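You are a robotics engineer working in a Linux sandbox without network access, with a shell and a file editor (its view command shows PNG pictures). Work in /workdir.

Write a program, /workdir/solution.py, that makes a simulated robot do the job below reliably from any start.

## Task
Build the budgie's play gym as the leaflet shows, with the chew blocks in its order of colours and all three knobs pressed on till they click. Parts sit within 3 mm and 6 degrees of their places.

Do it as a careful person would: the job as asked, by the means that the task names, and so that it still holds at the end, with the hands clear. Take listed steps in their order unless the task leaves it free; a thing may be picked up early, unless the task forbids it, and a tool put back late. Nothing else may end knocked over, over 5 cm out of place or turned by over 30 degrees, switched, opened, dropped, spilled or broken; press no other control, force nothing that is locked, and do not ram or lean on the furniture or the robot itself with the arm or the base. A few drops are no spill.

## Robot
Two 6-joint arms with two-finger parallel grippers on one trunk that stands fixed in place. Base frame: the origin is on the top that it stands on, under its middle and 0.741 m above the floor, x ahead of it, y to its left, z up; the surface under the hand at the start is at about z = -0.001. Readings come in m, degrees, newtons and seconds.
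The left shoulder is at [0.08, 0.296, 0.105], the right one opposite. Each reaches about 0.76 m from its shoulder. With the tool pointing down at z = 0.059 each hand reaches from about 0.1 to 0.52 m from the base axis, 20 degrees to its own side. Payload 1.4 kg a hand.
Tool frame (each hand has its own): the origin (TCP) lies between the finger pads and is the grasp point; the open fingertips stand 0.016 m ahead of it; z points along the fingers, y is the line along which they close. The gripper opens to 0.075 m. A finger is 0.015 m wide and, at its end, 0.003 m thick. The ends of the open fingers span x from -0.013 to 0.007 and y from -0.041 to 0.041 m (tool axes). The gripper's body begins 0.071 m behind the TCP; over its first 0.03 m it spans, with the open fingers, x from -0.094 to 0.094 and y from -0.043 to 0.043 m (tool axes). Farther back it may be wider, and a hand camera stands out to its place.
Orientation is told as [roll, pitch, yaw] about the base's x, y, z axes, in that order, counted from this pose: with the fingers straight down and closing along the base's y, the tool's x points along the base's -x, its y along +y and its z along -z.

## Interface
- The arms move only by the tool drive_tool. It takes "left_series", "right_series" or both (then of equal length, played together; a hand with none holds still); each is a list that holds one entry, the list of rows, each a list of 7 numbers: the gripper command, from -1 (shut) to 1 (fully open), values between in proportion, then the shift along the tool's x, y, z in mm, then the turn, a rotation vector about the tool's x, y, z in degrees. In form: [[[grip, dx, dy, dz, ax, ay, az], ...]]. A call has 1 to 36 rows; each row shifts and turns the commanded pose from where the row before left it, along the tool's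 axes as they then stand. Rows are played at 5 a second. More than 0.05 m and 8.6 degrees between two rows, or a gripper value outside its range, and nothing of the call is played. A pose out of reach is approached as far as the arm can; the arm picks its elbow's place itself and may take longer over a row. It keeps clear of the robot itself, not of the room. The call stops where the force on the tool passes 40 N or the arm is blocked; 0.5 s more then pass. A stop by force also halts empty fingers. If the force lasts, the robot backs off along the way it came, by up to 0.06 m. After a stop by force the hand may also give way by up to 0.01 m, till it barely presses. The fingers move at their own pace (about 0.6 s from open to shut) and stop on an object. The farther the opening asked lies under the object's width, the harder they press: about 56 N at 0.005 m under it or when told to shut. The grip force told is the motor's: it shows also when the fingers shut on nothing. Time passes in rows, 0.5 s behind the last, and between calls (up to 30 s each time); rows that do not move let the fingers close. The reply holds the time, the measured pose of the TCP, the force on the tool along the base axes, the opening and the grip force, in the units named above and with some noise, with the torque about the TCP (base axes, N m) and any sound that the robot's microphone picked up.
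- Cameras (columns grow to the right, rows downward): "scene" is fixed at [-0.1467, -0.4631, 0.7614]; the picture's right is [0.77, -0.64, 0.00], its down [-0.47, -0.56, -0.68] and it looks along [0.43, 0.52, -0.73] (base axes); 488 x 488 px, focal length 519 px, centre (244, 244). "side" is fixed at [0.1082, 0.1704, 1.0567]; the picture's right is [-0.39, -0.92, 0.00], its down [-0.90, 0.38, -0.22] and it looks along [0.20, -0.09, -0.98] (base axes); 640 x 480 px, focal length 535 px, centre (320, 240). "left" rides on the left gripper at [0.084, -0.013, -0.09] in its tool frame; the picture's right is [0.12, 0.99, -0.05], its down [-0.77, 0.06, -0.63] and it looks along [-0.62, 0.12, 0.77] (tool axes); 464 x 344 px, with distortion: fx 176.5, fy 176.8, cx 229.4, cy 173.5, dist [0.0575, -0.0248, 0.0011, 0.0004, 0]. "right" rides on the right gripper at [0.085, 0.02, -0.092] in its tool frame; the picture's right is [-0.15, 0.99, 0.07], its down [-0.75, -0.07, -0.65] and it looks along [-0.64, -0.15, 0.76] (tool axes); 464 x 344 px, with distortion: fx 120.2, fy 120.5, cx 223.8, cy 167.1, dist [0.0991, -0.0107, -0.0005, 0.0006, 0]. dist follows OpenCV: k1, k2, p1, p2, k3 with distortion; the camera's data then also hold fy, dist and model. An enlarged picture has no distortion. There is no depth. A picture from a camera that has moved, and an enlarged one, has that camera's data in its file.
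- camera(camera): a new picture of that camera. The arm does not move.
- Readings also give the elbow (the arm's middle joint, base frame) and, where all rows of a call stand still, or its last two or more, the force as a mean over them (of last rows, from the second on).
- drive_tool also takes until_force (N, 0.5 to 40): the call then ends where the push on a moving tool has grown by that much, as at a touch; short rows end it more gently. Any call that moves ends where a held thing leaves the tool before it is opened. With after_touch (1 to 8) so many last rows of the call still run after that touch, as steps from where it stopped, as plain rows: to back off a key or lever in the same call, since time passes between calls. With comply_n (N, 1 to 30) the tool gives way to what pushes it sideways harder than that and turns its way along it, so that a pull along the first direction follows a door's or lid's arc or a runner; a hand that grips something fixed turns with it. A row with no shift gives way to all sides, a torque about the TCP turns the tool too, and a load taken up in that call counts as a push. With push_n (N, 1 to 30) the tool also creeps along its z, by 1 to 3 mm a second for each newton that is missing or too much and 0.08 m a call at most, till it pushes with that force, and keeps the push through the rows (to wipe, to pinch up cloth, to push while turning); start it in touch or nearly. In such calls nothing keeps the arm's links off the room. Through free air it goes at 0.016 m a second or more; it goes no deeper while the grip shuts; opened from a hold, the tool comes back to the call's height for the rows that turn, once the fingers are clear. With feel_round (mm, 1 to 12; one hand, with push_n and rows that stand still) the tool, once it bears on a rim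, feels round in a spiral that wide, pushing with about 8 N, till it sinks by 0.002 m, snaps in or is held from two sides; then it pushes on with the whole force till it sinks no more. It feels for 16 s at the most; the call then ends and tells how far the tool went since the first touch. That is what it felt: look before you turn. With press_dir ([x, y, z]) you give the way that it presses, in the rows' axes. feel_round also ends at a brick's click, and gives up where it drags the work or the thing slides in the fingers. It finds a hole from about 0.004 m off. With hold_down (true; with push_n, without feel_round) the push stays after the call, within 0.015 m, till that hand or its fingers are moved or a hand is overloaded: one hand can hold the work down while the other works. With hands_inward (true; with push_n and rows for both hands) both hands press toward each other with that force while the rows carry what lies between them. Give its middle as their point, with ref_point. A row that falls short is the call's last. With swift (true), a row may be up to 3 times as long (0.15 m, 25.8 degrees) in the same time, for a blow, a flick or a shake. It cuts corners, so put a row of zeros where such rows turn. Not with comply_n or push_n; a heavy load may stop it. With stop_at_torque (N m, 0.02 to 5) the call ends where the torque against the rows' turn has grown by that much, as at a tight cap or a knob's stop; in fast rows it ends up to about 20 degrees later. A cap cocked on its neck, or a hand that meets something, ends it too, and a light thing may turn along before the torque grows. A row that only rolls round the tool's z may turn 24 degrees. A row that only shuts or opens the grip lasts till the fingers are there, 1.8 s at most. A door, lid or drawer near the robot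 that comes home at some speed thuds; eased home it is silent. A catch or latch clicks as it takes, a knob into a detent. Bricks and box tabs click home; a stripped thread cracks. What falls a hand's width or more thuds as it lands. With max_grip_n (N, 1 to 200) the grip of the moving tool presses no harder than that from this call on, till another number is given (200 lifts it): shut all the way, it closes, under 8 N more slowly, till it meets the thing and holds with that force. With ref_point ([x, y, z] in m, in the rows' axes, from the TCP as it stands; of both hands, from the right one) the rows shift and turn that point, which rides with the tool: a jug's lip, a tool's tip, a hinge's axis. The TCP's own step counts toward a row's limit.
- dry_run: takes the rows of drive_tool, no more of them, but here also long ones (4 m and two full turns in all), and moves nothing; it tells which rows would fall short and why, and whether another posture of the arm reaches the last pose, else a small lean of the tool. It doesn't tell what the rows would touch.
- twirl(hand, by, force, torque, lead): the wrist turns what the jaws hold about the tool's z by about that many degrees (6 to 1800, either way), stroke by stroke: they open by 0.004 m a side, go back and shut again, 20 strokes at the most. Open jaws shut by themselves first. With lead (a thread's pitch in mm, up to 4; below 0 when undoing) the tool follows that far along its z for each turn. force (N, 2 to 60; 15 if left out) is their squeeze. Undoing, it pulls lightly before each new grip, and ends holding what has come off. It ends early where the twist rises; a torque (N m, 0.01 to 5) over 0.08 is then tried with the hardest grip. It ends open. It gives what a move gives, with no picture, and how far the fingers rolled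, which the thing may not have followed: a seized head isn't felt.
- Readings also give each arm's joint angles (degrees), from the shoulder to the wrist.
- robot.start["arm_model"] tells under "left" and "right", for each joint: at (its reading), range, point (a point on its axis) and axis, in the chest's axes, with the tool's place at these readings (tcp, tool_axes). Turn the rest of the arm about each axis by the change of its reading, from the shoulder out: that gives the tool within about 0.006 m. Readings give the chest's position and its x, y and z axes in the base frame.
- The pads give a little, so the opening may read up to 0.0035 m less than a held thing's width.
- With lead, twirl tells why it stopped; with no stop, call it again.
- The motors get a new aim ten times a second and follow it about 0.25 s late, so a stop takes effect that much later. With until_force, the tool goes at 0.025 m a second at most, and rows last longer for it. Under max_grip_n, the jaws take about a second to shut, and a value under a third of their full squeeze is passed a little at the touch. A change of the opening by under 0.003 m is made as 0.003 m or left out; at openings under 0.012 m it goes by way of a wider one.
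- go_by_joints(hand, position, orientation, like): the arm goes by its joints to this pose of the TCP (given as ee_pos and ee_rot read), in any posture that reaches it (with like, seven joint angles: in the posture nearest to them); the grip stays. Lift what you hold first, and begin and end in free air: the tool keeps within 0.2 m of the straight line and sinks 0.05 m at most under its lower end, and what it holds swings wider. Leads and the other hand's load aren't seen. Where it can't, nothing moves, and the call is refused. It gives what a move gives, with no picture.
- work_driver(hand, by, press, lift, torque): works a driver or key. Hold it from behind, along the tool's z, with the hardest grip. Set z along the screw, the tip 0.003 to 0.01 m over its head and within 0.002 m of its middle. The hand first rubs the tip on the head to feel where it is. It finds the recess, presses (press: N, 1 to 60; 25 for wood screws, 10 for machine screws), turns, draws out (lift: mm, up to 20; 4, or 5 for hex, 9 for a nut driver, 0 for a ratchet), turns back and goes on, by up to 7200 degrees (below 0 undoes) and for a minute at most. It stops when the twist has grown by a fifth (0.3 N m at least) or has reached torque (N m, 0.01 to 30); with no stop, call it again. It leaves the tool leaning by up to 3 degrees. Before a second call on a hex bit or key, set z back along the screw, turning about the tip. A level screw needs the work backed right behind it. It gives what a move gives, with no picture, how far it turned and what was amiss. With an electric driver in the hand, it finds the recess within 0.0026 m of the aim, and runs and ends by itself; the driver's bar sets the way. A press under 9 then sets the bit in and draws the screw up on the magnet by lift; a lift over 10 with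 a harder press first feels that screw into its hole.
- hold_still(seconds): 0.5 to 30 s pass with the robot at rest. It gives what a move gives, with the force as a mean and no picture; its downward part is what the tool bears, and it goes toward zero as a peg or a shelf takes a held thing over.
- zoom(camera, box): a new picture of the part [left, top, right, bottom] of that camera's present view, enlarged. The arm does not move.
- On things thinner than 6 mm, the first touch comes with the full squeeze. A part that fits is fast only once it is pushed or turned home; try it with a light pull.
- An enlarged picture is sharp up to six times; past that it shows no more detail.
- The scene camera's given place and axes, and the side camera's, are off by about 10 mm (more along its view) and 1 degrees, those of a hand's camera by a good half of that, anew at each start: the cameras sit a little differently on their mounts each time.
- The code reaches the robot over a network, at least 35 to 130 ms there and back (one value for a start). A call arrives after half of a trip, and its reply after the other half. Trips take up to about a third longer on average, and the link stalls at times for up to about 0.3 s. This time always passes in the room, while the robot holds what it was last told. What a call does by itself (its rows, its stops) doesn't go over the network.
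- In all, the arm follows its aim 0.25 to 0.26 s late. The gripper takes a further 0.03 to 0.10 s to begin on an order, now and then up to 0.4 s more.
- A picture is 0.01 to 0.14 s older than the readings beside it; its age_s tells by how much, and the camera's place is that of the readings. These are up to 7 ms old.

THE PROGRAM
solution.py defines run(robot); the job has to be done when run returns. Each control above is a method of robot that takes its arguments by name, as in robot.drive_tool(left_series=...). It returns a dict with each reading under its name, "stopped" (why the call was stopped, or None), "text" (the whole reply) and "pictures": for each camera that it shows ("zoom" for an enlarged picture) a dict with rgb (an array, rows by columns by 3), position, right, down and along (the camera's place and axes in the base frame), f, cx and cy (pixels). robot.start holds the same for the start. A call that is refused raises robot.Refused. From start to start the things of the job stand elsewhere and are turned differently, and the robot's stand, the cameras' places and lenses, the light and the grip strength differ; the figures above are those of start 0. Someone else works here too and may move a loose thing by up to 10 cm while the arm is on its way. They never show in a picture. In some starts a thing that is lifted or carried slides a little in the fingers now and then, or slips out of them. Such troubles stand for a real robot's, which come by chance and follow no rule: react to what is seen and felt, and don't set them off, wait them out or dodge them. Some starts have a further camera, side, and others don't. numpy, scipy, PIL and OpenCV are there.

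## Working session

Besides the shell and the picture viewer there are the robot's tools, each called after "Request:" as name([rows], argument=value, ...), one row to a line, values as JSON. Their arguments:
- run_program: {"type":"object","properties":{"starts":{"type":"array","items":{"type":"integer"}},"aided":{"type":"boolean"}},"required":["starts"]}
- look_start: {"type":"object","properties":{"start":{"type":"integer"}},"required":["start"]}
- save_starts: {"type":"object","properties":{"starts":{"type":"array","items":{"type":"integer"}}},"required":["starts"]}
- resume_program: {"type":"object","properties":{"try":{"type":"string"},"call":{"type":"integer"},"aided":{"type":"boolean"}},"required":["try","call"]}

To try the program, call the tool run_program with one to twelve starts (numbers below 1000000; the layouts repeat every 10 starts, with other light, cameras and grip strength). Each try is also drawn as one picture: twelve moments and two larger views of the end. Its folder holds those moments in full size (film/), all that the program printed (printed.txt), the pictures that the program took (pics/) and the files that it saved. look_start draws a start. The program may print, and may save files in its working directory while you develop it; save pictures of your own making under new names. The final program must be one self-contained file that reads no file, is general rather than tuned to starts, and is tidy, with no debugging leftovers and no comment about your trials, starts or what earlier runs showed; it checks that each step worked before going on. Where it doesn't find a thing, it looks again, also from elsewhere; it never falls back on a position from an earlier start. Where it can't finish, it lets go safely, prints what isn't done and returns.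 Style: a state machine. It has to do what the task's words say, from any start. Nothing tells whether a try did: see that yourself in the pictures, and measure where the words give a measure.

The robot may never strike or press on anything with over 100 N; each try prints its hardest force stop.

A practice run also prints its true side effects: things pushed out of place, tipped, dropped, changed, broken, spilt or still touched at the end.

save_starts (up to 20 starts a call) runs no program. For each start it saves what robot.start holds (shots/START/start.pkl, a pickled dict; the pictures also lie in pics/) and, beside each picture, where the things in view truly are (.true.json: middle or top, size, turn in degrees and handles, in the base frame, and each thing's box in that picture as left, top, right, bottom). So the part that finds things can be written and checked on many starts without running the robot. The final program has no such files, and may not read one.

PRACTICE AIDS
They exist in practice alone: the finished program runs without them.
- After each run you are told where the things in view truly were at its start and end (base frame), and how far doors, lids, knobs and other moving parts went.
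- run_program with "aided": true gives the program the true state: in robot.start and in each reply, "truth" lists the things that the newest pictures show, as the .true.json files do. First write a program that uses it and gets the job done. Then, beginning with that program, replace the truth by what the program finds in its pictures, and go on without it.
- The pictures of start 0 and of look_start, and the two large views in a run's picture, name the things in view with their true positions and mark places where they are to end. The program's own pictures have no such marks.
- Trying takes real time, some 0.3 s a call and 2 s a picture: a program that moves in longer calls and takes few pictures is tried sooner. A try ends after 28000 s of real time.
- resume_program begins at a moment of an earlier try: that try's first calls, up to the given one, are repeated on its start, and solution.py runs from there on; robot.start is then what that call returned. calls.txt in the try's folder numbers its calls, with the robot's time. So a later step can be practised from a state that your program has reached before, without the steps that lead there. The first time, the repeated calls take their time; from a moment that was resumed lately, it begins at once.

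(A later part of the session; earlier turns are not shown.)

View /workdir/v/a.png

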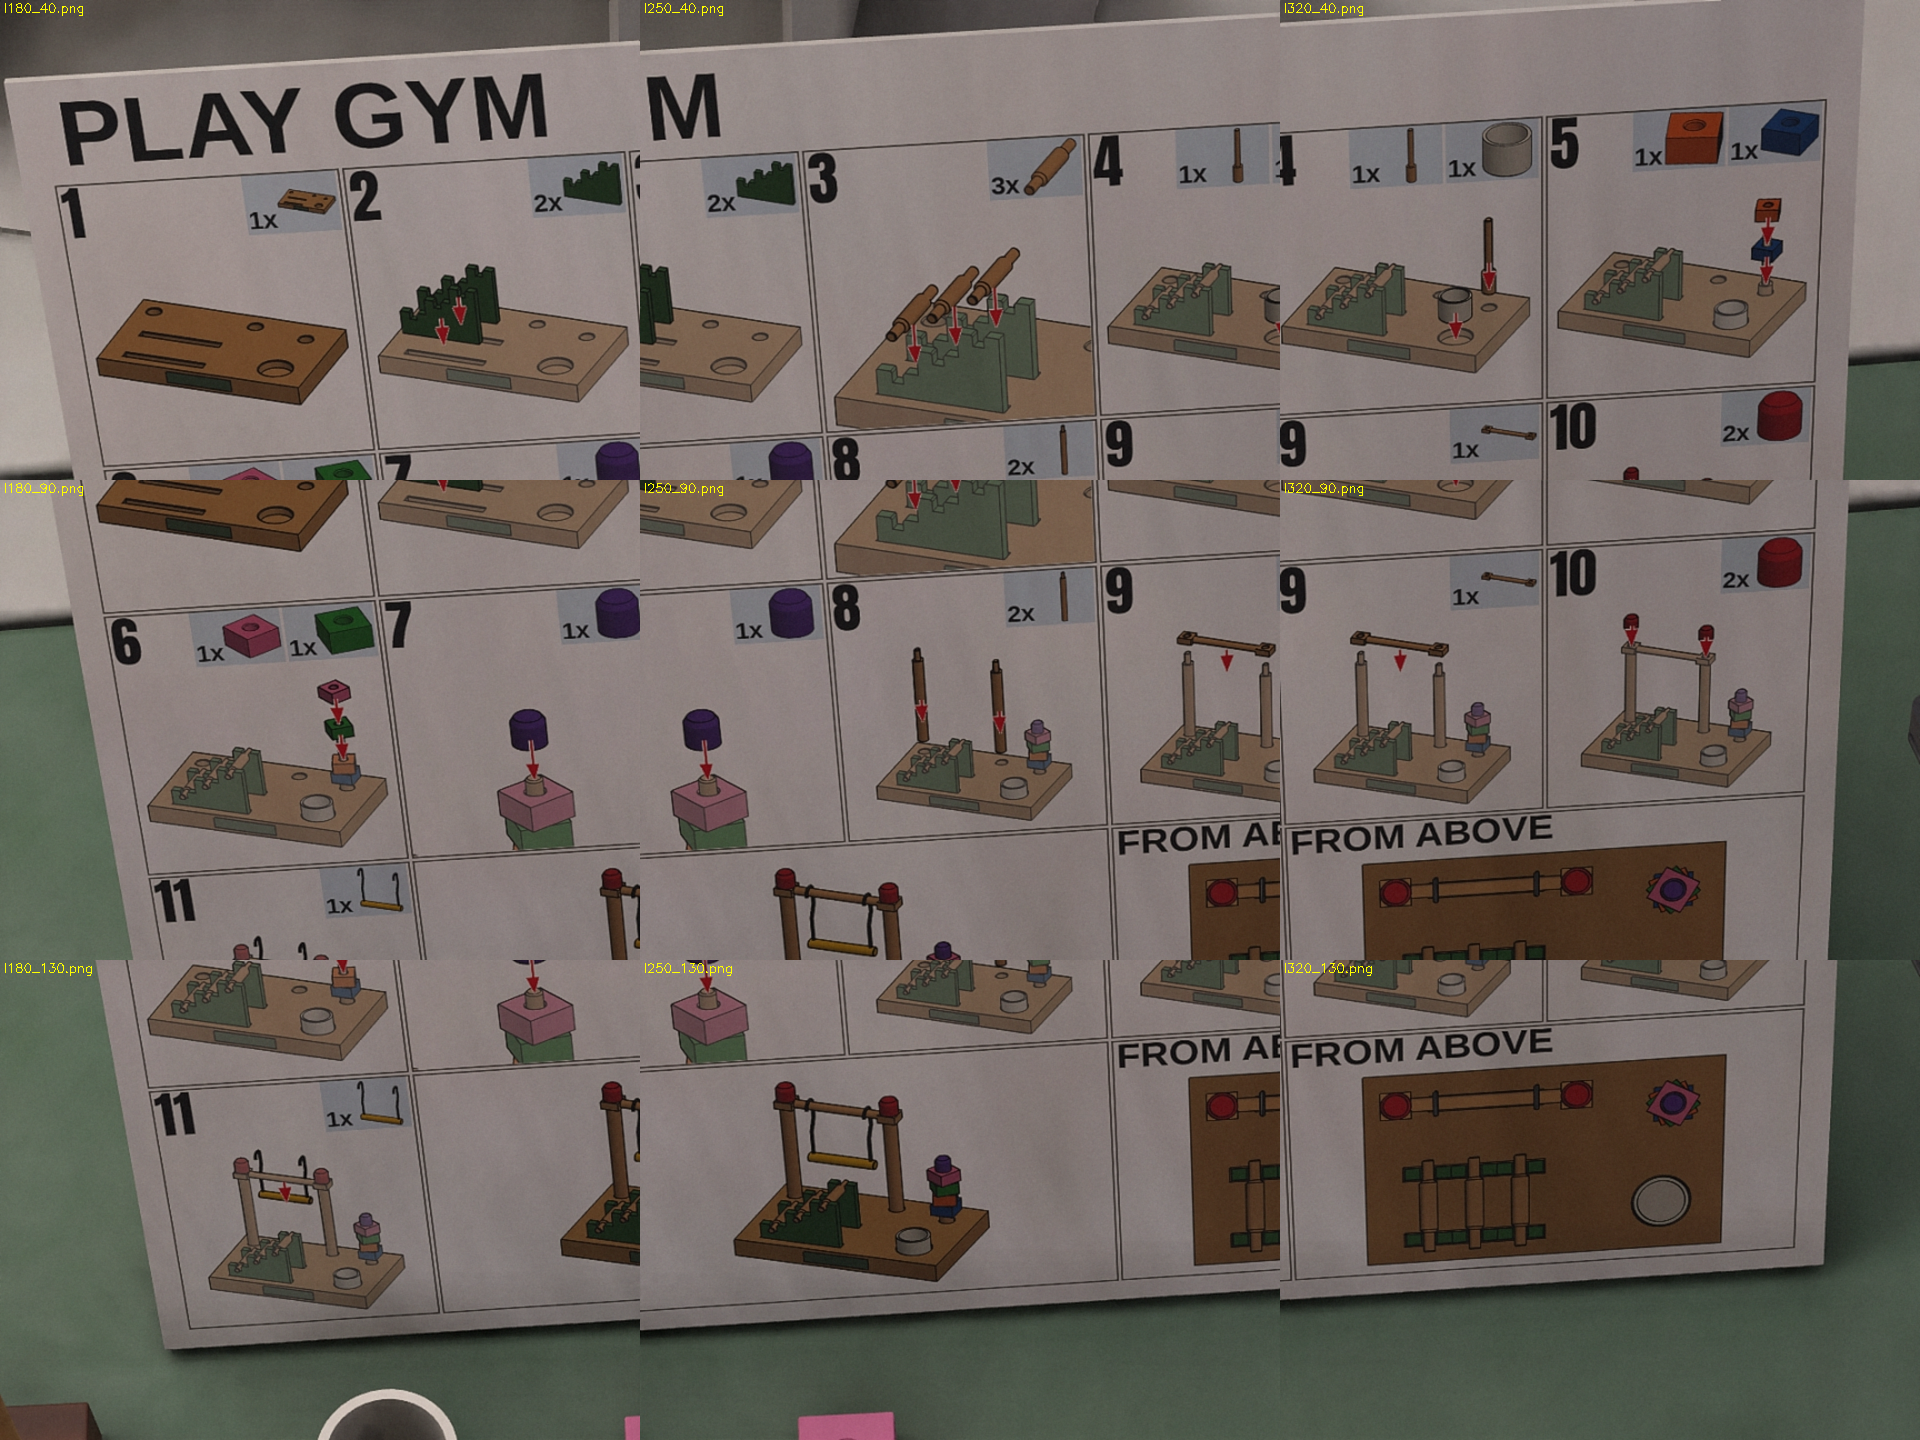

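View /workdir/v/b.png

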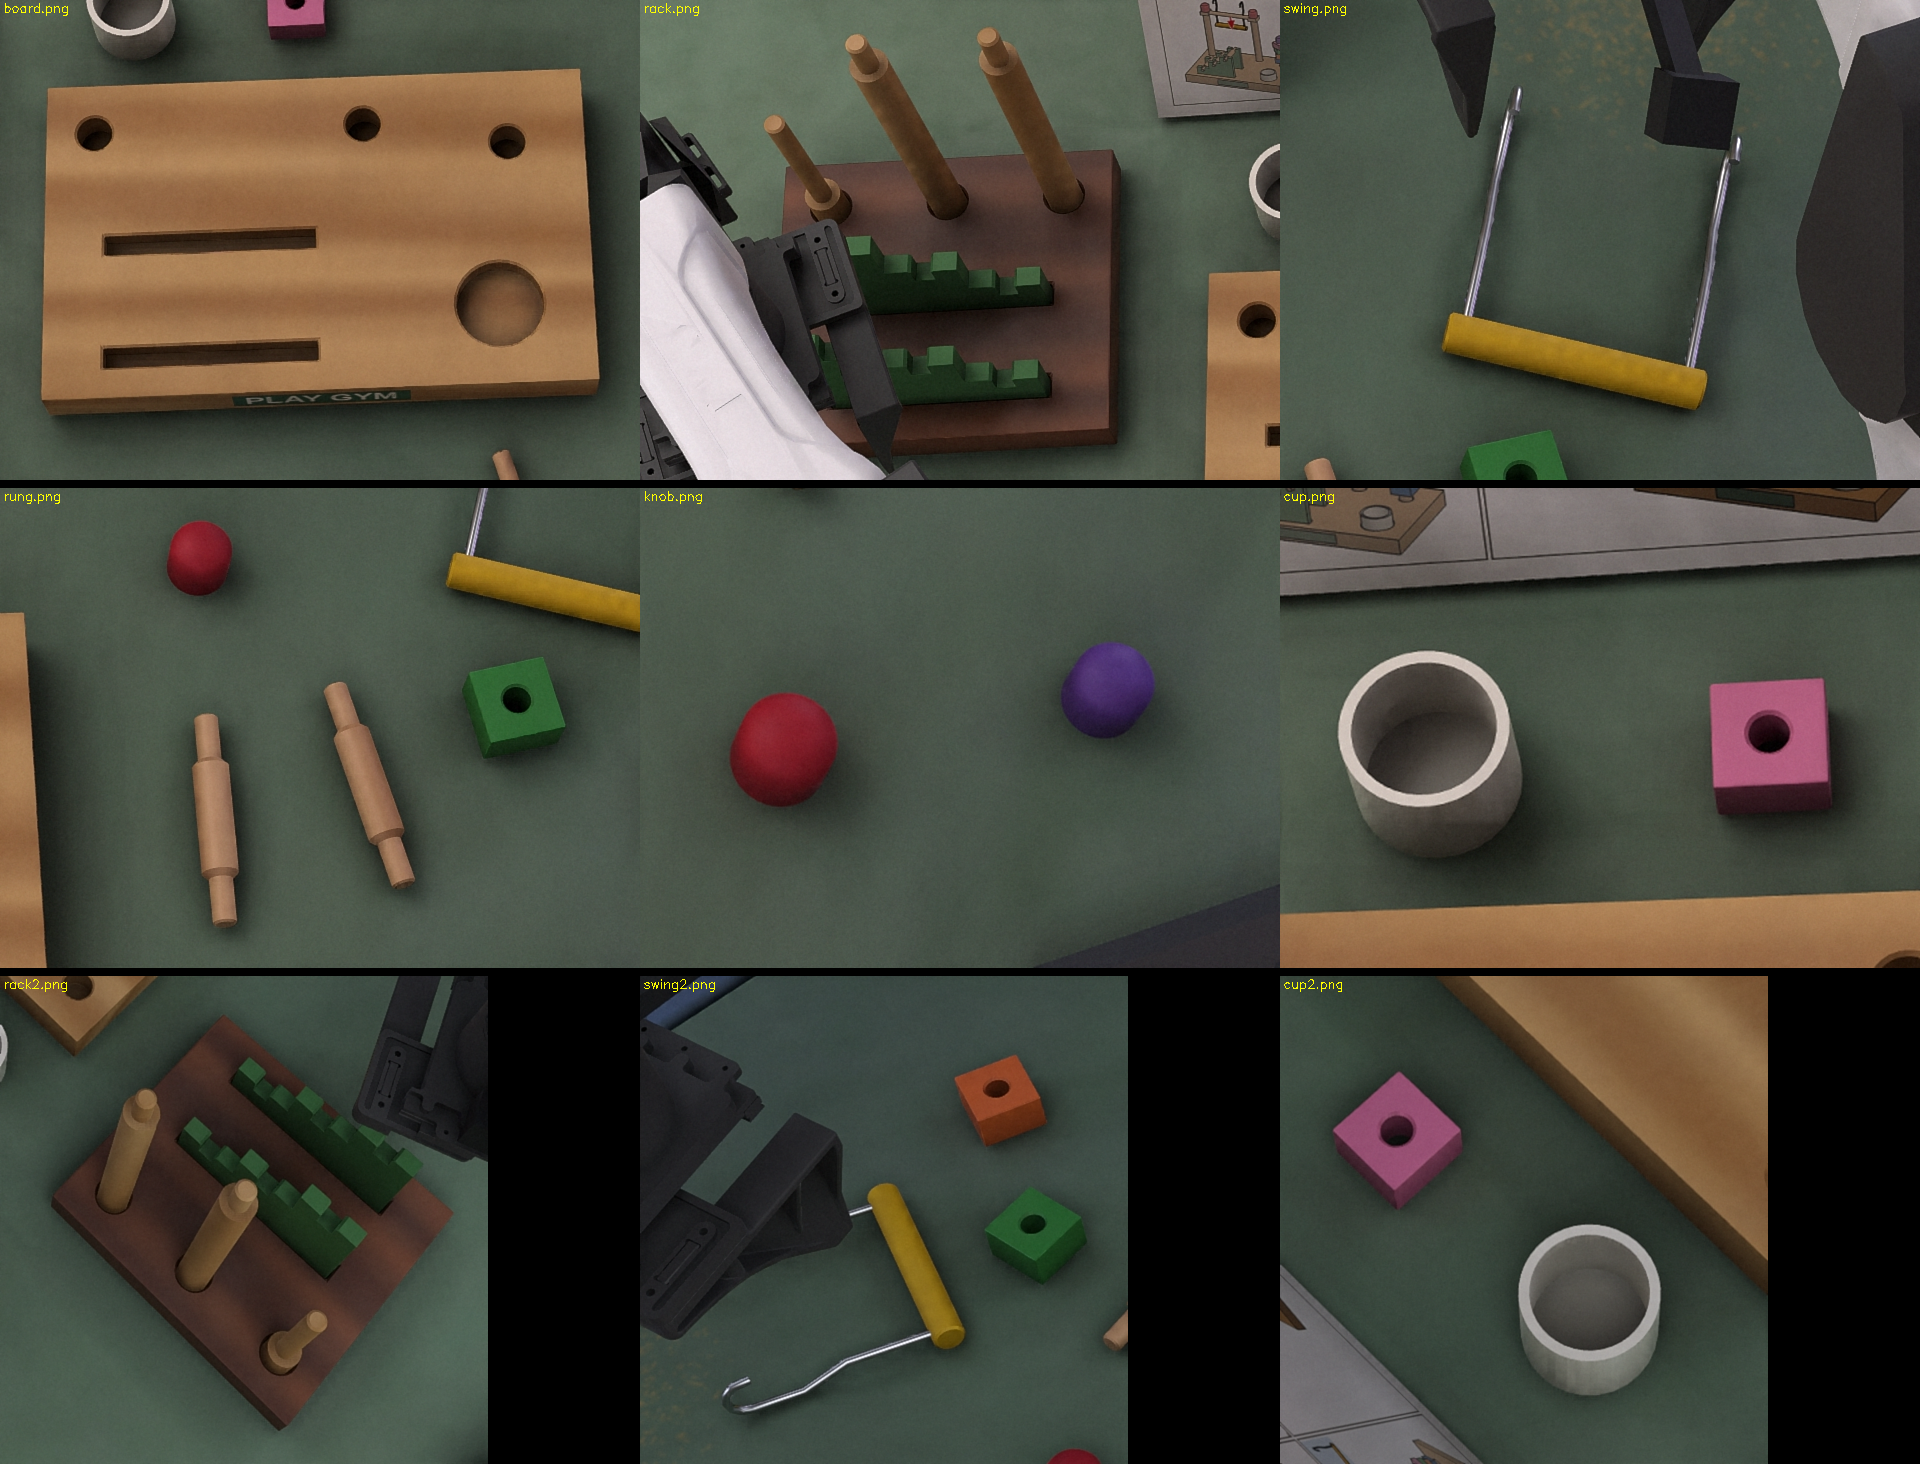

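View /workdir/runs/003_start3/film.png

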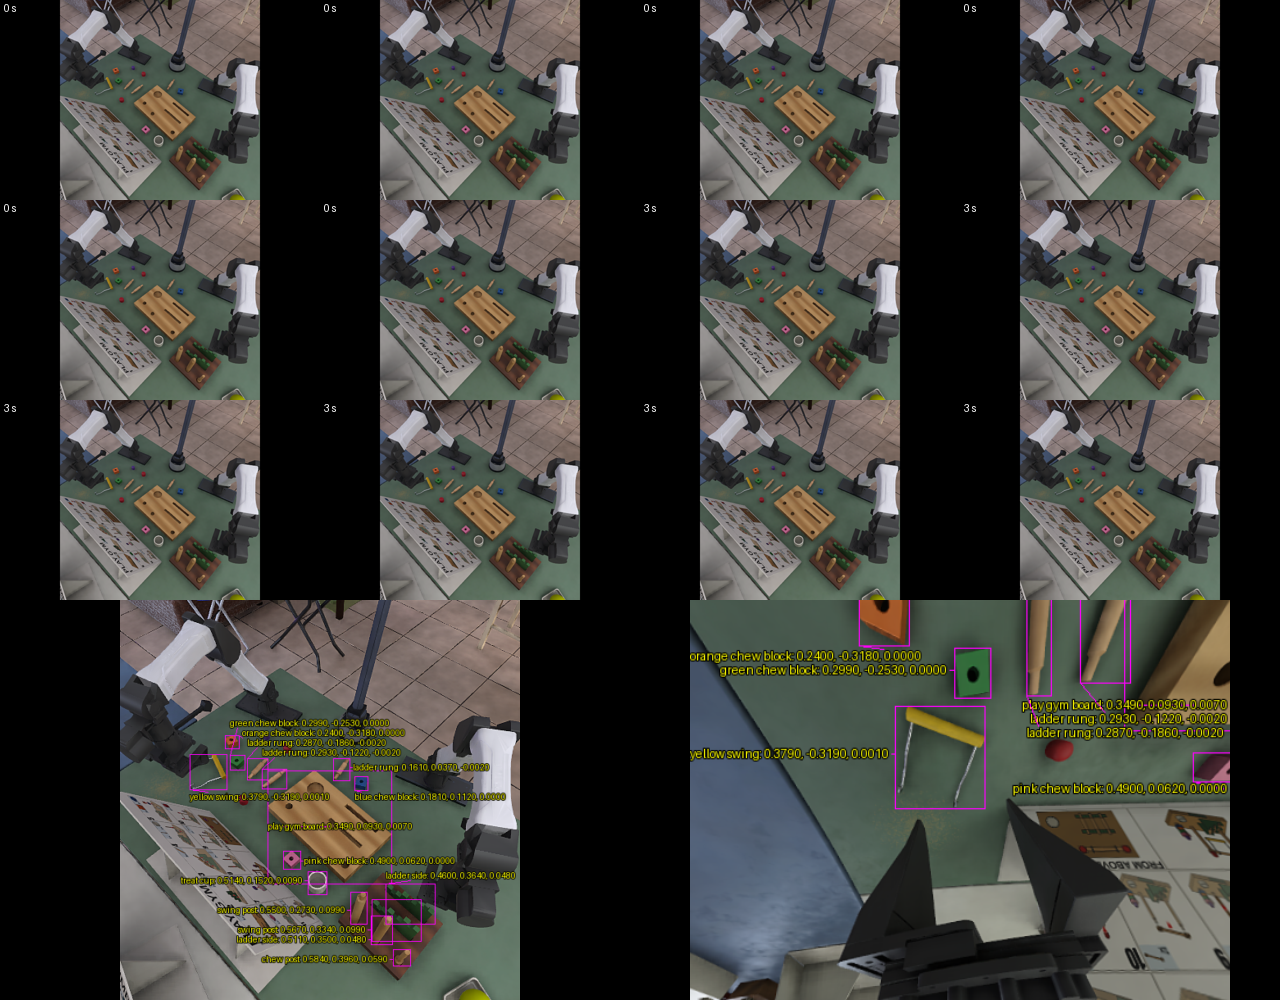

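```bash
cd /workdir && cat > solution.py <<'E'
import cv2, numpy as np, time, os
def run(robot):
    print(os.getcwd(), os.cpu_count(), [a for a in dir(robot) if not a.startswith('_')])
    def show(tag,r,t0):
        print(tag,'%.2fs'%(time.time()-t0),r['clock'],r['right_ee_pos'],r['right_ee_rot'],r['right_contact_force'],r['right_joint angles'],r['right_width'],r['stopped'],list(r['pictures']))
    def d(tag,rows,**k):
        t0=time.time()
        r=robot.drive_tool(right_series=[rows],**k); show(tag,r,t0); return r
    show('start',robot.start,time.time())
    r=d('zero',[[1,0,0,0,0,0,0]])
    print(r['text']); print(r.keys())
    d('zero',[[1,0,0,0,0,0,0]])
    d('x+40',[[1,20,0,0,0,0,0]]*2)
    d('zero',[[1,0,0,0,0,0,0]])
    d('zero',[[1,0,0,0,0,0,0]]*5)
    d('z+40',[[1,0,0,20,0,0,0]]*2)
    d('zero',[[1,0,0,0,0,0,0]])
    for ax in (1,2,3):
        for sg in (1,-1):
            for k in range(8):
                row=[1,0,0,0,0,0,0]; row[ax]=sg*1.0
                d('ax%d %d'%(ax,sg),[row])
    d('long',[[1,0,3,0,0,0,0]]*36)
    d('long',[[1,0,-36,0,0,0,0]]*3)
    t0=time.time(); r=robot.hold_still(seconds=3); show('hold',r,t0)
    t0=time.time(); r=robot.camera(camera='right'); print(time.time()-t0,r['text'],r.keys())
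    t0=time.time(); r=robot.zoom(camera='right',box=[100,100,200,200]); print(time.time()-t0,r['text'],r.keys(),r['pictures']['zoom']['rgb'].shape)
    try:
        t0=time.time(); r=robot.zoom(camera='right',box=[-50,100,200,200]); print(time.time()-t0,r['text'],r.keys(),r['pictures']['zoom']['rgb'].shape,r['pictures']['zoom']['cx'])
    except robot.Refused as e: print('refused',e)
    t0=time.time(); r=robot.dry_run(right_series=[[[1,0,0,-200,0,0,0]]]); print(time.time()-t0,r['text'])
    t0=time.time(); r=robot.go_by_joints(hand='right',position=[0.35,-0.2,0.25],orientation=[0,-40,20]); show('gbj',r,t0); print(r['text'])
    d('zero',[[1,0,0,0,0,0,0]])
    for g in (0.5,0,-0.5,-0.8,-1):
        d('grip %g'%g,[[g,0,0,0,0,0,0]])
        robot.camera(camera='right')
E
```

```text
(no output)
```

Request:
run_program(starts=[3,14])

```text
start 3: the program ran to its end; ended at 67 s after 74 calls; force stops 0; side effects: none; picture: runs/004_start3/film.png
truly, at the start (base frame, m): play gym board middle [0.349, 0.093, 0.007], turned -106.0 degrees; swing post middle [0.55, 0.273, 0.099], turned -58.0 degrees; swing post middle [0.567, 0.334, 0.099], turned 131.0 degrees; top beam middle [0.329, 0.441, -0.003], turned 154.0 degrees; yellow swing middle [0.379, -0.319, 0.001], turned -123.0 degrees; ladder side middle [0.511, 0.35, 0.048], turned 75.0 degrees; ladder side middle [0.46, 0.364, 0.048], turned 75.0 degrees; ladder rung middle [0.161, 0.037, -0.002], turned -90.0 degrees; ladder rung middle [0.293, -0.122, -0.002], turned -106.0 degrees; ladder rung middle [0.287, -0.186, -0.002], turned -93.0 degrees; chew post middle [0.584, 0.396, 0.059], turned 7.0 degrees; blue chew block middle [0.181, 0.112, 0.0], turned 104.0 degrees; orange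 chew block middle [0.24, -0.318, 0.0], turned 58.0 degrees; green chew block middle [0.299, -0.253, 0.0], turned -96.0 degrees; pink chew block middle [0.49, 0.062, 0.0], turned -105.0 degrees; treat cup middle [0.514, 0.152, 0.009], turned 24.0 degrees
truly, at the end (base frame, m): play gym board middle [0.349, 0.093, 0.007], turned -106.0 degrees; swing post middle [0.55, 0.273, 0.099], turned -58.0 degrees; swing post middle [0.567, 0.334, 0.099], turned 131.0 degrees; top beam middle [0.329, 0.441, -0.003], turned 154.0 degrees; yellow swing middle [0.379, -0.319, 0.001], turned -123.0 degrees; ladder side middle [0.511, 0.35, 0.048], turned 75.0 degrees; ladder side middle [0.46, 0.364, 0.048], turned 75.0 degrees; ladder rung middle [0.161, 0.037, -0.002], turned -90.0 degrees; ladder rung middle [0.293, -0.122, -0.002], turned -106.0 degrees; ladder rung middle [0.287, -0.186, -0.002], turned -93.0 degrees; chew post middle [0.584, 0.396, 0.059], turned 7.0 degrees; blue chew block middle [0.181, 0.112, 0.0], turned 104.0 degrees; orange chew block middle [0.24, -0.318, 0.0], turned 58.0 degrees; green chew block middle [0.299, -0.253, 0.0], turned -96.0 degrees; pink chew block middle [0.49, 0.062, 0.0], turned -105.0 degrees; treat cup middle [0.514, 0.152, 0.009], turned 24.0 degrees
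 69.8, 88.9, 17.6] 0.075 None []
long 0.72s 55.1 [0.3572, -0.2925, 0.08] [0.5, 2.4, -2.5] [8.2, -0.6, 1.4] [0.6, 18.0, 0.0, 94.3, 70.0, 89.4, 3.1] 0.075 None []
hold 1.41s 58.7 [0.3561, -0.294, 0.0795] [0.6, 2.6, -1.3] [7.8, -0.9, 0.9] [0.5, 18.0, 0.0, 94.5, 70.0, 89.4, 1.9] 0.075 None []
0.42061495780944824 taken dict_keys(['stopped', 'text', 'taken', 'pictures'])
0.31877779960632324 3.56 times; it has an f, cx and cy of its own dict_keys(['stopped', 'text', '3.56 times; it has an f, cx and cy of its own', 'pictures']) (348, 464, 3)
refused -50 is not a number from 0 to 464
0.13991379737854004 right hand would fall short: row 1 (row 1: joint 4 at its end (1 is at the shoulder); short by 0.12 m and 0.0 degrees; no clear posture reaches the last pose from here; it does with the tool turned by [0.0, -30.0, 0.0] degrees about the base axes)
gbj 0.59s 60.3 [0.3452, -0.2018, 0.2625] [0.6, -41.2, 18.7] [-1.5, -1.3, 3.8] [18.7, -15.3, 0.0, 92.5, 61.5, 89.3, -0.1] 0.075 None []
clock: 60.3
left_ee_pos: [0.3952, 0.4257, 0.1055]
left_ee_rot: [0.2, -0.5, 1.4]
left_contact_force: [0.5, 0.2, -0.1]
left_moment: [0.0, 0.0, 0.02]
left_width: 0.075
left_grip_force: 0.0
left_joint angles: [-18.4, 28.5, 0.0, 73.3, 77.8, 90.1, -17.1]
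left_elbow: [0.1979, 0.346, 0.3369]
right_ee_pos: [0.3452, -0.2018, 0.2625]
right_ee_rot: [0.6, -41.2, 18.7]
right_contact_force: [-1.5, -1.3, 3.8]
right_moment: [0.0, 0.11, -0.05]
right_width: 0.075
right_grip_force: 0.0
right_joint angles: [18.7, -15.3, 0.0, 92.5, 61.5, 89.3, -0.1]
right_elbow: [0.013, -0.316, 0.3599]
chest position: [-0.0002, -0.0, 0.1051]
chest axes: [[1.0, -0.0001, 0.0], [0.0001, 1.0, 0.0], [0.0, 0.0, 1.0]]
zero 0.38s 61.1 [0.3475, -0.2013, 0.2544] [0.4, -40.3, 19.1] [-0.4, 0.4, 3.5] [18.6, -14.7, 0.0, 93.7, 60.8, 89.3, -0.4] 0.075 None []
grip 0.5 0.43s 62.1 [0.3475, -0.2013, 0.2543] [0.4, -40.3, 19.1] [-1.4, 0.1, 1.4] [18.6, -14.7, 0.0, 93.7, 60.8, 89.3, -0.4] 0.0561 None []
grip 0 0.66s 63.3 [0.3474, -0.2008, 0.2543] [0.3, -40.3, 19.2] [-1.8, -1.6, 0.6] [18.8, -14.7, 0.0, 93.6, 60.8, 89.4, -0.3] 0.0381 None []
grip -0.5 0.42s 64.4 [0.3475, -0.2013, 0.2539] [0.4, -40.2, 19.1] [-1.1, -0.2, 0.6] [18.6, -14.6, 0.0, 93.7, 60.8, 89.3, -0.4] 0.0189 None []
grip -0.8 0.43s 65.5 [0.3481, -0.2006, 0.2543] [0.4, -40.4, 19.2] [-0.4, 0.6, 1.7] [18.7, -14.6, 0.0, 93.7, 60.5, 89.3, -0.4] 0.0081 None []
grip -1 0.36s 66.5 [0.3482, -0.2008, 0.2543] [0.4, -40.4, 19.1] [-0.7, 0.2, 0.3] [18.6, -14.6, 0.0, 93.7, 60.5, 89.3, -0.4] 0.0 None []

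start 14: the program ran to its end; ended at 65 s after 74 calls; force stops 0; side effects: none; picture: runs/004_start14/film.png
truly, at the start (base frame, m): play gym board middle [0.36, 0.182, 0.009], turned -116.0 degrees; swing post middle [0.59, 0.502, 0.096], turned 13.0 degrees; swing post middle [0.564, 0.448, 0.096], turned 25.0 degrees; top beam middle [0.519, 0.202, 0.0], turned 85.0 degrees; yellow swing middle [0.359, -0.195, 0.003], turned -76.0 degrees; ladder side middle [0.514, 0.472, 0.048], turned 64.0 degrees; ladder side middle [0.469, 0.493, 0.048], turned 64.0 degrees; ladder rung middle [0.282, -0.005, 0.0], turned -97.0 degrees; ladder rung middle [0.256, -0.042, 0.0], turned -117.0 degrees; ladder rung middle [0.24, -0.089, 0.0], turned -95.0 degrees; chew post middle [0.538, 0.394, 0.058], turned 115.0 degrees; blue chew block middle [0.443, -0.081, 0.003], turned -137.0 degrees; orange chew block middle [0.345, -0.081, 0.003], turned 157.0 degrees; green chew block middle [0.464, 0.083, 0.003], turned 153.0 degrees; pink chew block middle [0.501, -0.151, 0.003], turned 70.0 degrees; treat cup middle [0.134, 0.158, 0.011], turned -12.0 degrees
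truly, at the end (base frame, m): play gym board middle [0.36, 0.182, 0.009], turned -116.0 degrees; swing post middle [0.59, 0.502, 0.096], turned 13.0 degrees; swing post middle [0.564, 0.448, 0.096], turned 25.0 degrees; top beam middle [0.519, 0.202, 0.0], turned 85.0 degrees; yellow swing middle [0.359, -0.195, 0.003], turned -76.0 degrees; ladder side middle [0.514, 0.472, 0.048], turned 64.0 degrees; ladder side middle [0.469, 0.493, 0.048], turned 64.0 degrees; ladder rung middle [0.282, -0.005, 0.0], turned -97.0 degrees; ladder rung middle [0.256, -0.042, 0.0], turned -117.0 degrees; ladder rung middle [0.24, -0.089, 0.0], turned -95.0 degrees; chew post middle [0.538, 0.394, 0.058], turned 115.0 degrees; blue chew block middle [0.443, -0.081, 0.003], turned -137.0 degrees; orange chew block middle [0.345, -0.081, 0.003], turned 157.0 degrees; green chew block middle [0.464, 0.083, 0.003], turned 153.0 degrees; pink chew block middle [0.501, -0.151, 0.003], turned 70.0 degrees; treat cup middle [0.134, 0.158, 0.011], turned -12.0 degrees
90.5, 69.9, 88.8, 17.7] 0.075 None []
long 0.71s 53.6 [0.3622, -0.2902, 0.0791] [0.7, 2.0, -2.7] [8.4, -0.6, 1.7] [0.9, 18.7, 0.0, 93.6, 69.6, 89.1, 3.6] 0.075 None []
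hold 1.36s 57.1 [0.3612, -0.2918, 0.079] [0.8, 2.0, -1.4] [7.5, 0.5, 0.9] [0.8, 18.6, 0.0, 93.7, 69.6, 89.1, 2.2] 0.075 None []
0.4497232437133789 taken dict_keys(['stopped', 'text', 'taken', 'pictures'])
0.31092095375061035 3.55 times; it has an f, cx and cy of its own dict_keys(['stopped', 'text', '3.55 times; it has an f, cx and cy of its own', 'pictures']) (348, 464, 3)
refused -50 is not a number from 0 to 464
0.12573623657226562 right hand would fall short: row 1 (row 1: joint 4 at its end (1 is at the shoulder); short by 0.121 m and 0.0 degrees; no clear posture reaches the last pose from here; it does with the tool turned by [0.0, -30.0, 0.0] degrees about the base axes)
gbj 0.65s 58.6 [0.3432, -0.2019, 0.2524] [1.1, -39.8, 18.5] [-3.4, -1.6, -2.4] [18.4, -15.3, 0.0, 94.2, 61.2, 88.8, 0.0] 0.075 None []
clock: 58.6
left_ee_pos: [0.2517, 0.4825, 0.1131]
left_ee_rot: [-0.1, 0.7, 1.1]
left_contact_force: [0.8, 0.7, -1.1]
left_moment: [0.02, -0.01, 0.01]
left_width: 0.075
left_grip_force: 0.0
left_joint angles: [-37.7, 6.4, 0.0, 100.7, 73.6, 90.4, -36.6]
left_elbow: [0.0991, 0.33, 0.3672]
right_ee_pos: [0.3432, -0.2019, 0.2524]
right_ee_rot: [1.1, -39.8, 18.5]
right_contact_force: [-3.4, -1.6, -2.4]
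right_moment: [0.01, 0.04, -0.04]
right_width: 0.075
right_grip_force: 0.1
right_joint angles: [18.4, -15.3, 0.0, 94.2, 61.2, 88.8, 0.0]
right_elbow: [0.013, -0.316, 0.36]
chest position: [-0.0, -0.0001, 0.1051]
chest axes: [[1.0, 0.0, 0.0], [0.0, 1.0, 0.0], [0.0, 0.0, 1.0]]
zero 0.34s 59.4 [0.3455, -0.2008, 0.2513] [1.0, -39.7, 18.8] [-1.0, -1.2, 0.8] [18.6, -14.8, 0.0, 94.2, 60.8, 88.9, -0.2] 0.075 None []
grip 0.5 0.45s 60.4 [0.3455, -0.2007, 0.2513] [0.9, -39.7, 18.8] [-0.1, -0.8, -0.6] [18.6, -14.8, 0.0, 94.2, 60.8, 88.9, -0.2] 0.056 None []
grip 0 0.43s 61.5 [0.3455, -0.2007, 0.2513] [0.9, -39.7, 18.8] [-0.4, -1.6, 0.3] [18.6, -14.8, 0.0, 94.2, 60.8, 88.9, -0.2] 0.038 None []
grip -0.5 0.42s 62.5 [0.3455, -0.2007, 0.2513] [0.9, -39.7, 18.8] [-2.0, -0.8, 0.1] [18.6, -14.8, 0.0, 94.2, 60.8, 88.9, -0.2] 0.019 None []
grip -0.8 0.41s 63.6 [0.3455, -0.2007, 0.2513] [0.9, -39.7, 18.8] [-0.5, -0.9, 0.2] [18.6, -14.8, 0.0, 94.2, 60.8, 88.9, -0.2] 0.008 None []
grip -1 0.34s 64.5 [0.3455, -0.2007, 0.2513] [0.9, -39.7, 18.8] [0.0, -2.5, 1.4] [18.6, -14.8, 0.0, 94.2, 60.8, 88.9, -0.2] 0.0 None []
```

```bash
cd /workdir; ls runs; cat runs/*4_start3/printed.txt
```

```text
002_start1
003_start3
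004_start14
004_start3
/workdir/runs/004_start3 2 ['Refused', 'start']
start 0.00s 0.0 [0.3977, -0.2944, 0.1201] [0.6, 1.4, -0.5] [-1.1, 0.6, -0.1] [0.5, 26.1, 0.0, 73.8, 81.5, 89.4, 1.0] 0.075 None ['scene', 'right', 'left', 'side']
zero 0.38s 0.8 [0.3978, -0.2941, 0.1201] [0.6, 1.4, -0.5] [-0.9, 0.2, -0.9] [0.6, 26.1, 0.0, 73.8, 81.5, 89.4, 1.0] 0.075 None []
clock: 0.8
left_ee_pos: [0.3952, 0.4257, 0.1055]
left_ee_rot: [0.2, -0.5, 1.4]
left_contact_force: [-0.3, -0.2, 0.7]
left_mean force: [0.06, 0.29, -0.13]
left_moment: [0.03, 0.01, -0.01]
left_width: 0.075
left_grip_force: 0.0
left_joint angles: [-18.4, 28.5, 0.0, 73.3, 77.8, 90.1, -17.1]
left_elbow: [0.1979, 0.346, 0.3369]
right_ee_pos: [0.3978, -0.2941, 0.1201]
right_ee_rot: [0.6, 1.4, -0.5]
right_contact_force: [-0.9, 0.2, -0.9]
right_mean force: [0.13, 0.48, 0.02]
right_moment: [0.0, 0.0, -0.01]
right_width: 0.075
right_grip_force: 0.0
right_joint angles: [0.6, 26.1, 0.0, 73.8, 81.5, 89.4, 1.0]
right_elbow: [0.1957, -0.299, 0.3421]
right joints allow a turn about the tool's z of: [120.0, -120.0]
chest position: [-0.0002, -0.0, 0.1051]
chest axes: [[1.0, 0.0, 0.0], [0.0, 1.0, 0.0], [0.0, 0.0, 1.0]]
dict_keys(['stopped', 'text', 'clock', 'left_ee_pos', 'left_ee_rot', 'left_contact_force', 'left_mean force', 'left_moment', 'left_width', 'left_grip_force', 'left_joint angles', 'left_elbow', 'right_ee_pos', 'right_ee_rot', 'right_contact_force', 'right_mean force', 'right_moment', 'right_width', 'right_grip_force', 'right_joint angles', 'right_elbow', "right joints allow a turn about the tool's z of", 'chest position', 'chest axes', 'pictures'])
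zero 0.35s 1.6 [0.3978, -0.2941, 0.1201] [0.6, 1.4, -0.5] [-0.1, -0.8, -0.6] [0.6, 26.1, 0.0, 73.8, 81.5, 89.4, 1.0] 0.075 None []
x+40 0.47s 2.6 [0.3562, -0.2938, 0.1196] [0.6, 2.8, -0.4] [5.7, 0.7, 3.0] [0.7, 17.5, 0.0, 86.1, 79.1, 89.4, 1.1] 0.075 None []
zero 0.36s 3.5 [0.3584, -0.294, 0.1179] [0.6, 2.2, -0.4] [8.0, 0.9, 3.2] [0.6, 17.5, 0.0, 86.4, 78.3, 89.4, 1.1] 0.075 None []
zero 0.64s 5.1 [0.3584, -0.294, 0.1179] [0.6, 2.2, -0.4] [6.3, 0.9, 2.4] [0.6, 17.5, 0.0, 86.4, 78.3, 89.4, 1.1] 0.075 None []
z+40 0.61s 6.1 [0.3531, -0.2938, 0.0817] [0.6, 2.9, -0.4] [5.4, -1.0, 1.6] [0.7, 17.6, 0.0, 94.7, 70.6, 89.4, 1.1] 0.075 None []
zero 0.35s 6.9 [0.3573, -0.2938, 0.0807] [0.6, 1.9, -0.4] [5.9, 0.2, 2.5] [0.7, 17.6, 0.0, 94.7, 69.6, 89.4, 1.1] 0.075 None []
ax1 1 0.35s 7.7 [0.3563, -0.2939, 0.0797] [0.6, 2.1, -0.4] [5.9, 0.1, 1.2] [0.7, 17.5, 0.0, 95.0, 69.5, 89.4, 1.0] 0.075 None []
ax1 1 0.35s 8.5 [0.3559, -0.2938, 0.0793] [0.6, 2.2, -0.4] [6.6, -1.4, 2.4] [0.7, 17.5, 0.0, 95.1, 69.5, 89.4, 1.1] 0.075 None []
ax1 1 0.35s 9.3 [0.3552, -0.2937, 0.0786] [0.6, 2.3, -0.4] [7.2, 0.1, 2.1] [0.7, 17.5, 0.0, 95.3, 69.4, 89.4, 1.1] 0.075 None []
ax1 1 0.36s 10.2 [0.3529, -0.2934, 0.0769] [0.6, 2.7, -0.3] [7.9, 0.0, 1.5] [0.7, 17.5, 0.0, 95.8, 69.4, 89.4, 1.1] 0.075 None []
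ax1 1 0.50s 11.0 [0.3524, -0.2935, 0.0769] [0.6, 2.7, -0.3] [9.3, -0.4, 1.5] [0.7, 17.4, 0.0, 96.0, 69.3, 89.4, 1.1] 0.075 None []
ax1 1 0.36s 11.8 [0.3515, -0.2938, 0.0772] [0.6, 2.7, -0.4] [7.6, 0.1, 1.0] [0.7, 17.2, 0.0, 96.2, 69.3, 89.4, 1.1] 0.075 None []
ax1 1 0.36s 12.6 [0.3507, -0.2938, 0.0776] [0.6, 2.6, -0.4] [8.9, -0.3, 1.9] [0.7, 17.0, 0.0, 96.4, 69.3, 89.4, 1.1] 0.075 None []
ax1 1 0.36s 13.4 [0.3503, -0.2938, 0.0779] [0.6, 2.6, -0.4] [7.9, 0.2, 1.2] [0.7, 16.8, 0.0, 96.5, 69.3, 89.4, 1.1] 0.075 None []
ax1 -1 0.36s 14.2 [0.3504, -0.294, 0.0778] [0.6, 2.6, -0.4] [7.1, 0.0, 1.7] [0.7, 16.8, 0.0, 96.5, 69.3, 89.4, 1.1] 0.075 None []
ax1 -1 0.36s 15.1 [0.3504, -0.294, 0.0778] [0.6, 2.6, -0.4] [6.9, -0.9, 1.2] [0.7, 16.8, 0.0, 96.5, 69.3, 89.4, 1.1] 0.075 None []
ax1 -1 0.38s 15.9 [0.3504, -0.2938, 0.0777] [0.6, 2.6, -0.4] [4.4, 0.4, 0.7] [0.7, 16.9, 0.0, 96.5, 69.3, 89.4, 1.1] 0.075 None []
ax1 -1 0.54s 16.7 [0.3503, -0.2938, 0.0775] [0.6, 2.6, -0.4] [1.3, -1.0, -1.1] [0.7, 16.9, 0.0, 96.5, 69.2, 89.4, 1.1] 0.075 None []
ax1 -1 0.35s 17.5 [0.3503, -0.294, 0.0775] [0.6, 2.7, -0.4] [0.4, -0.1, -0.9] [0.7, 16.9, 0.0, 96.5, 69.3, 89.4, 1.1] 0.075 None []
ax1 -1 0.44s 18.3 [0.3503, -0.2938, 0.0773] [0.6, 2.7, -0.4] [-2.6, -0.5, -2.4] [0.7, 16.9, 0.0, 96.5, 69.2, 89.4, 1.1] 0.075 None []
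ax1 -1 0.37s 19.1 [0.351, -0.2939, 0.0778] [0.6, 2.5, -0.4] [-4.0, 0.0, -2.7] [0.7, 16.9, 0.0, 96.4, 69.2, 89.4, 1.1] 0.075 None []
ax1 -1 0.36s 19.9 [0.351, -0.2939, 0.0779] [0.6, 2.5, -0.4] [-5.2, 0.2, -2.6] [0.7, 16.9, 0.0, 96.4, 69.2, 89.4, 1.1] 0.075 None []
ax2 1 0.41s 20.8 [0.351, -0.2935, 0.0778] [0.6, 2.5, -0.3] [-5.2, -0.3, -2.5] [0.8, 16.9, 0.0, 96.4, 69.2, 89.4, 1.1] 0.075 None []
ax2 1 0.36s 21.6 [0.3511, -0.2934, 0.0778] [0.6, 2.5, -0.3] [-4.6, -0.1, -3.1] [0.8, 16.9, 0.0, 96.4, 69.2, 89.3, 1.1] 0.075 None []
ax2 1 0.51s 22.4 [0.3523, -0.2929, 0.0787] [0.6, 2.3, -0.3] [-5.3, -1.2, -2.5] [0.8, 16.9, 0.0, 96.1, 69.2, 89.3, 1.1] 0.075 None []
ax2 1 0.38s 23.2 [0.3528, -0.2926, 0.079] [0.6, 2.2, -0.2] [-4.8, -1.5, -2.5] [0.9, 16.9, 0.0, 96.0, 69.2, 89.3, 1.1] 0.075 None []
ax2 1 0.36s 24.0 [0.3529, -0.2916, 0.0791] [0.6, 2.1, -0.1] [-4.4, -1.7, -1.8] [1.1, 16.9, 0.0, 96.0, 69.2, 89.3, 1.2] 0.075 None []
ax2 1 0.36s 24.9 [0.3529, -0.2905, 0.0792] [0.6, 2.1, -0.1] [-4.7, -0.9, -1.5] [1.3, 16.9, 0.0, 96.0, 69.2, 89.3, 1.3] 0.075 None []
ax2 1 0.37s 25.7 [0.3526, -0.2895, 0.0791] [0.6, 2.2, -0.1] [-5.9, -1.1, -3.5] [1.4, 16.9, 0.0, 96.0, 69.3, 89.3, 1.5] 0.075 None []
ax2 1 0.37s 26.5 [0.3527, -0.2883, 0.0791] [0.6, 2.2, -0.1] [-5.2, -0.9, -3.3] [1.6, 16.9, 0.0, 96.0, 69.3, 89.3, 1.7] 0.075 None []
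ax2 -1 0.37s 27.3 [0.3527, -0.2883, 0.0792] [0.6, 2.2, -0.1] [-4.0, -1.4, -3.1] [1.6, 16.9, 0.0, 96.0, 69.3, 89.3, 1.7] 0.075 None []
ax2 -1 0.52s 28.1 [0.3526, -0.289, 0.0792] [0.6, 2.2, -0.2] [-4.8, 0.9, -1.7] [1.5, 16.9, 0.0, 96.0, 69.3, 89.3, 1.7] 0.075 None []
ax2 -1 0.37s 28.9 [0.3526, -0.289, 0.0792] [0.6, 2.2, -0.2] [-4.6, -0.9, -3.0] [1.5, 16.9, 0.0, 96.0, 69.3, 89.3, 1.7] 0.075 None []
ax2 -1 0.36s 29.8 [0.3529, -0.2898, 0.0789] [0.6, 2.1, -0.3] [-4.3, -0.3, -2.0] [1.4, 16.9, 0.0, 96.0, 69.2, 89.3, 1.7] 0.075 None []
ax2 -1 0.36s 30.6 [0.3529, -0.2902, 0.0789] [0.6, 2.1, -0.3] [-5.4, -0.5, -2.9] [1.3, 16.9, 0.0, 96.0, 69.2, 89.3, 1.6] 0.075 None []
ax2 -1 0.38s 31.4 [0.3528, -0.2904, 0.0789] [0.6, 2.1, -0.4] [-2.4, 0.5, -1.8] [1.3, 16.9, 0.0, 96.0, 69.2, 89.3, 1.6] 0.075 None []
ax2 -1 0.37s 32.2 [0.3528, -0.2906, 0.0789] [0.6, 2.1, -0.4] [-4.0, 1.2, -2.3] [1.2, 16.9, 0.0, 96.0, 69.2, 89.4, 1.6] 0.075 None []
ax2 -1 0.38s 33.0 [0.3528, -0.2906, 0.0789] [0.6, 2.1, -0.4] [-3.7, -0.6, -2.3] [1.2, 16.9, 0.0, 96.0, 69.2, 89.4, 1.6] 0.075 None []
ax3 1 0.54s 33.9 [0.3528, -0.2908, 0.079] [0.6, 2.1, -0.4] [-2.3, 1.0, -1.1] [1.2, 16.9, 0.0, 96.0, 69.2, 89.4, 1.6] 0.075 None []
ax3 1 0.37s 34.7 [0.353, -0.291, 0.0791] [0.6, 2.1, -0.4] [-2.5, 1.5, -1.0] [1.2, 16.9, 0.0, 96.0, 69.2, 89.4, 1.6] 0.075 None []
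ax3 1 0.37s 35.5 [0.3535, -0.2912, 0.0789] [0.6, 2.0, -0.4] [-1.0, 0.4, 0.7] [1.1, 16.9, 0.0, 96.0, 69.1, 89.4, 1.6] 0.075 None []
ax3 1 0.37s 36.3 [0.3535, -0.2913, 0.0789] [0.6, 2.0, -0.5] [-1.6, 0.3, -0.5] [1.1, 16.9, 0.0, 96.0, 69.1, 89.4, 1.6] 0.075 None []
ax3 1 0.38s 37.1 [0.3543, -0.2916, 0.0785] [0.6, 1.8, -0.5] [-0.6, 0.7, 0.0] [1.1, 16.9, 0.0, 96.0, 68.8, 89.4, 1.6] 0.075 None []
ax3 1 0.37s 37.9 [0.3555, -0.2914, 0.0785] [0.6, 1.5, -0.5] [-0.1, 1.5, 1.0] [1.1, 16.9, 0.0, 96.0, 68.6, 89.4, 1.6] 0.075 None []
ax3 1 0.36s 38.7 [0.3563, -0.2912, 0.0781] [0.6, 1.3, -0.5] [0.4, 0.9, 2.0] [1.1, 16.9, 0.0, 96.0, 68.3, 89.4, 1.6] 0.075 None []
ax3 1 0.50s 39.6 [0.3573, -0.2914, 0.0781] [0.6, 1.1, -0.5] [2.0, 1.0, 2.8] [1.1, 16.9, 0.0, 96.0, 68.1, 89.4, 1.6] 0.075 None []
ax3 -1 0.36s 40.4 [0.3576, -0.2916, 0.078] [0.6, 1.0, -0.5] [0.8, 1.2, 2.6] [1.0, 16.9, 0.0, 96.0, 68.0, 89.4, 1.6] 0.075 None []
ax3 -1 0.36s 41.2 [0.3573, -0.2917, 0.0782] [0.6, 1.1, -0.5] [0.5, 1.3, 1.4] [1.0, 16.9, 0.0, 96.0, 68.1, 89.4, 1.6] 0.075 None []
ax3 -1 0.37s 42.0 [0.3573, -0.2918, 0.0782] [0.6, 1.1, -0.6] [-1.3, 1.0, -0.5] [1.0, 16.9, 0.0, 96.0, 68.1, 89.4, 1.6] 0.075 None []
ax3 -1 0.36s 42.8 [0.3572, -0.2917, 0.0783] [0.6, 1.1, -0.6] [-0.3, 1.6, 0.8] [1.0, 16.9, 0.0, 96.0, 68.2, 89.4, 1.6] 0.075 None []
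ax3 -1 0.36s 43.6 [0.3571, -0.2917, 0.0784] [0.6, 1.1, -0.6] [-0.9, 1.3, -0.2] [1.0, 16.9, 0.0, 96.0, 68.2, 89.4, 1.6] 0.075 None []
ax3 -1 0.36s 44.5 [0.357, -0.2917, 0.0785] [0.6, 1.1, -0.6] [-0.3, 0.9, -0.1] [1.0, 16.9, 0.0, 96.0, 68.2, 89.4, 1.6] 0.075 None []
ax3 -1 0.51s 45.3 [0.3566, -0.2918, 0.0783] [0.6, 1.3, -0.6] [-4.1, 0.4, -2.3] [1.0, 16.9, 0.0, 96.0, 68.3, 89.4, 1.6] 0.075 None []
ax3 -1 0.37s 46.1 [0.356, -0.2916, 0.0786] [0.6, 1.4, -0.6] [-2.8, 1.1, -1.6] [1.0, 16.9, 0.0, 96.0, 68.5, 89.4, 1.6] 0.075 None []
long 3.38s 53.9 [0.356, -0.1891, 0.0833] [0.9, 0.8, 0.0] [-7.0, -4.6, -2.2] [17.6, 19.8, 0.0, 90.9, 69.8, 88.9, 17.6] 0.075 None []
long 0.72s 55.1 [0.3572, -0.2925, 0.08] [0.5, 2.4, -2.5] [8.2, -0.6, 1.4] [0.6, 18.0, 0.0, 94.3, 70.0, 89.4, 3.1] 0.075 None []
hold 1.41s 58.7 [0.3561, -0.294, 0.0795] [0.6, 2.6, -1.3] [7.8, -0.9, 0.9] [0.5, 18.0, 0.0, 94.5, 70.0, 89.4, 1.9] 0.075 None []
0.42061495780944824 taken dict_keys(['stopped', 'text', 'taken', 'pictures'])
0.31877779960632324 3.56 times; it has an f, cx and cy of its own dict_keys(['stopped', 'text', '3.56 times; it has an f, cx and cy of its own', 'pictures']) (348, 464, 3)
refused -50 is not a number from 0 to 464
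0.13991379737854004 right hand would fall short: row 1 (row 1: joint 4 at its end (1 is at the shoulder); short by 0.12 m and 0.0 degrees; no clear posture reaches the last pose from here; it does with the tool turned by [0.0, -30.0, 0.0] degrees about the base axes)
gbj 0.59s 60.3 [0.3452, -0.2018, 0.2625] [0.6, -41.2, 18.7] [-1.5, -1.3, 3.8] [18.7, -15.3, 0.0, 92.5, 61.5, 89.3, -0.1] 0.075 None []
clock: 60.3
left_ee_pos: [0.3952, 0.4257, 0.1055]
left_ee_rot: [0.2, -0.5, 1.4]
left_contact_force: [0.5, 0.2, -0.1]
left_moment: [0.0, 0.0, 0.02]
left_width: 0.075
left_grip_force: 0.0
left_joint angles: [-18.4, 28.5, 0.0, 73.3, 77.8, 90.1, -17.1]
left_elbow: [0.1979, 0.346, 0.3369]
right_ee_pos: [0.3452, -0.2018, 0.2625]
right_ee_rot: [0.6, -41.2, 18.7]
right_contact_force: [-1.5, -1.3, 3.8]
right_moment: [0.0, 0.11, -0.05]
right_width: 0.075
right_grip_force: 0.0
right_joint angles: [18.7, -15.3, 0.0, 92.5, 61.5, 89.3, -0.1]
right_elbow: [0.013, -0.316, 0.3599]
chest position: [-0.0002, -0.0, 0.1051]
chest axes: [[1.0, -0.0001, 0.0], [0.0001, 1.0, 0.0], [0.0, 0.0, 1.0]]
zero 0.38s 61.1 [0.3475, -0.2013, 0.2544] [0.4, -40.3, 19.1] [-0.4, 0.4, 3.5] [18.6, -14.7, 0.0, 93.7, 60.8, 89.3, -0.4] 0.075 None []
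grip 0.5 0.43s 62.1 [0.3475, -0.2013, 0.2543] [0.4, -40.3, 19.1] [-1.4, 0.1, 1.4] [18.6, -14.7, 0.0, 93.7, 60.8, 89.3, -0.4] 0.0561 None []
grip 0 0.66s 63.3 [0.3474, -0.2008, 0.2543] [0.3, -40.3, 19.2] [-1.8, -1.6, 0.6] [18.8, -14.7, 0.0, 93.6, 60.8, 89.4, -0.3] 0.0381 None []
grip -0.5 0.42s 64.4 [0.3475, -0.2013, 0.2539] [0.4, -40.2, 19.1] [-1.1, -0.2, 0.6] [18.6, -14.6, 0.0, 93.7, 60.8, 89.3, -0.4] 0.0189 None []
grip -0.8 0.43s 65.5 [0.3481, -0.2006, 0.2543] [0.4, -40.4, 19.2] [-0.4, 0.6, 1.7] [18.7, -14.6, 0.0, 93.7, 60.5, 89.3, -0.4] 0.0081 None []
grip -1 0.36s 66.5 [0.3482, -0.2008, 0.2543] [0.4, -40.4, 19.1] [-0.7, 0.2, 0.3] [18.6, -14.6, 0.0, 93.7, 60.5, 89.3, -0.4] 0.0 None []
```

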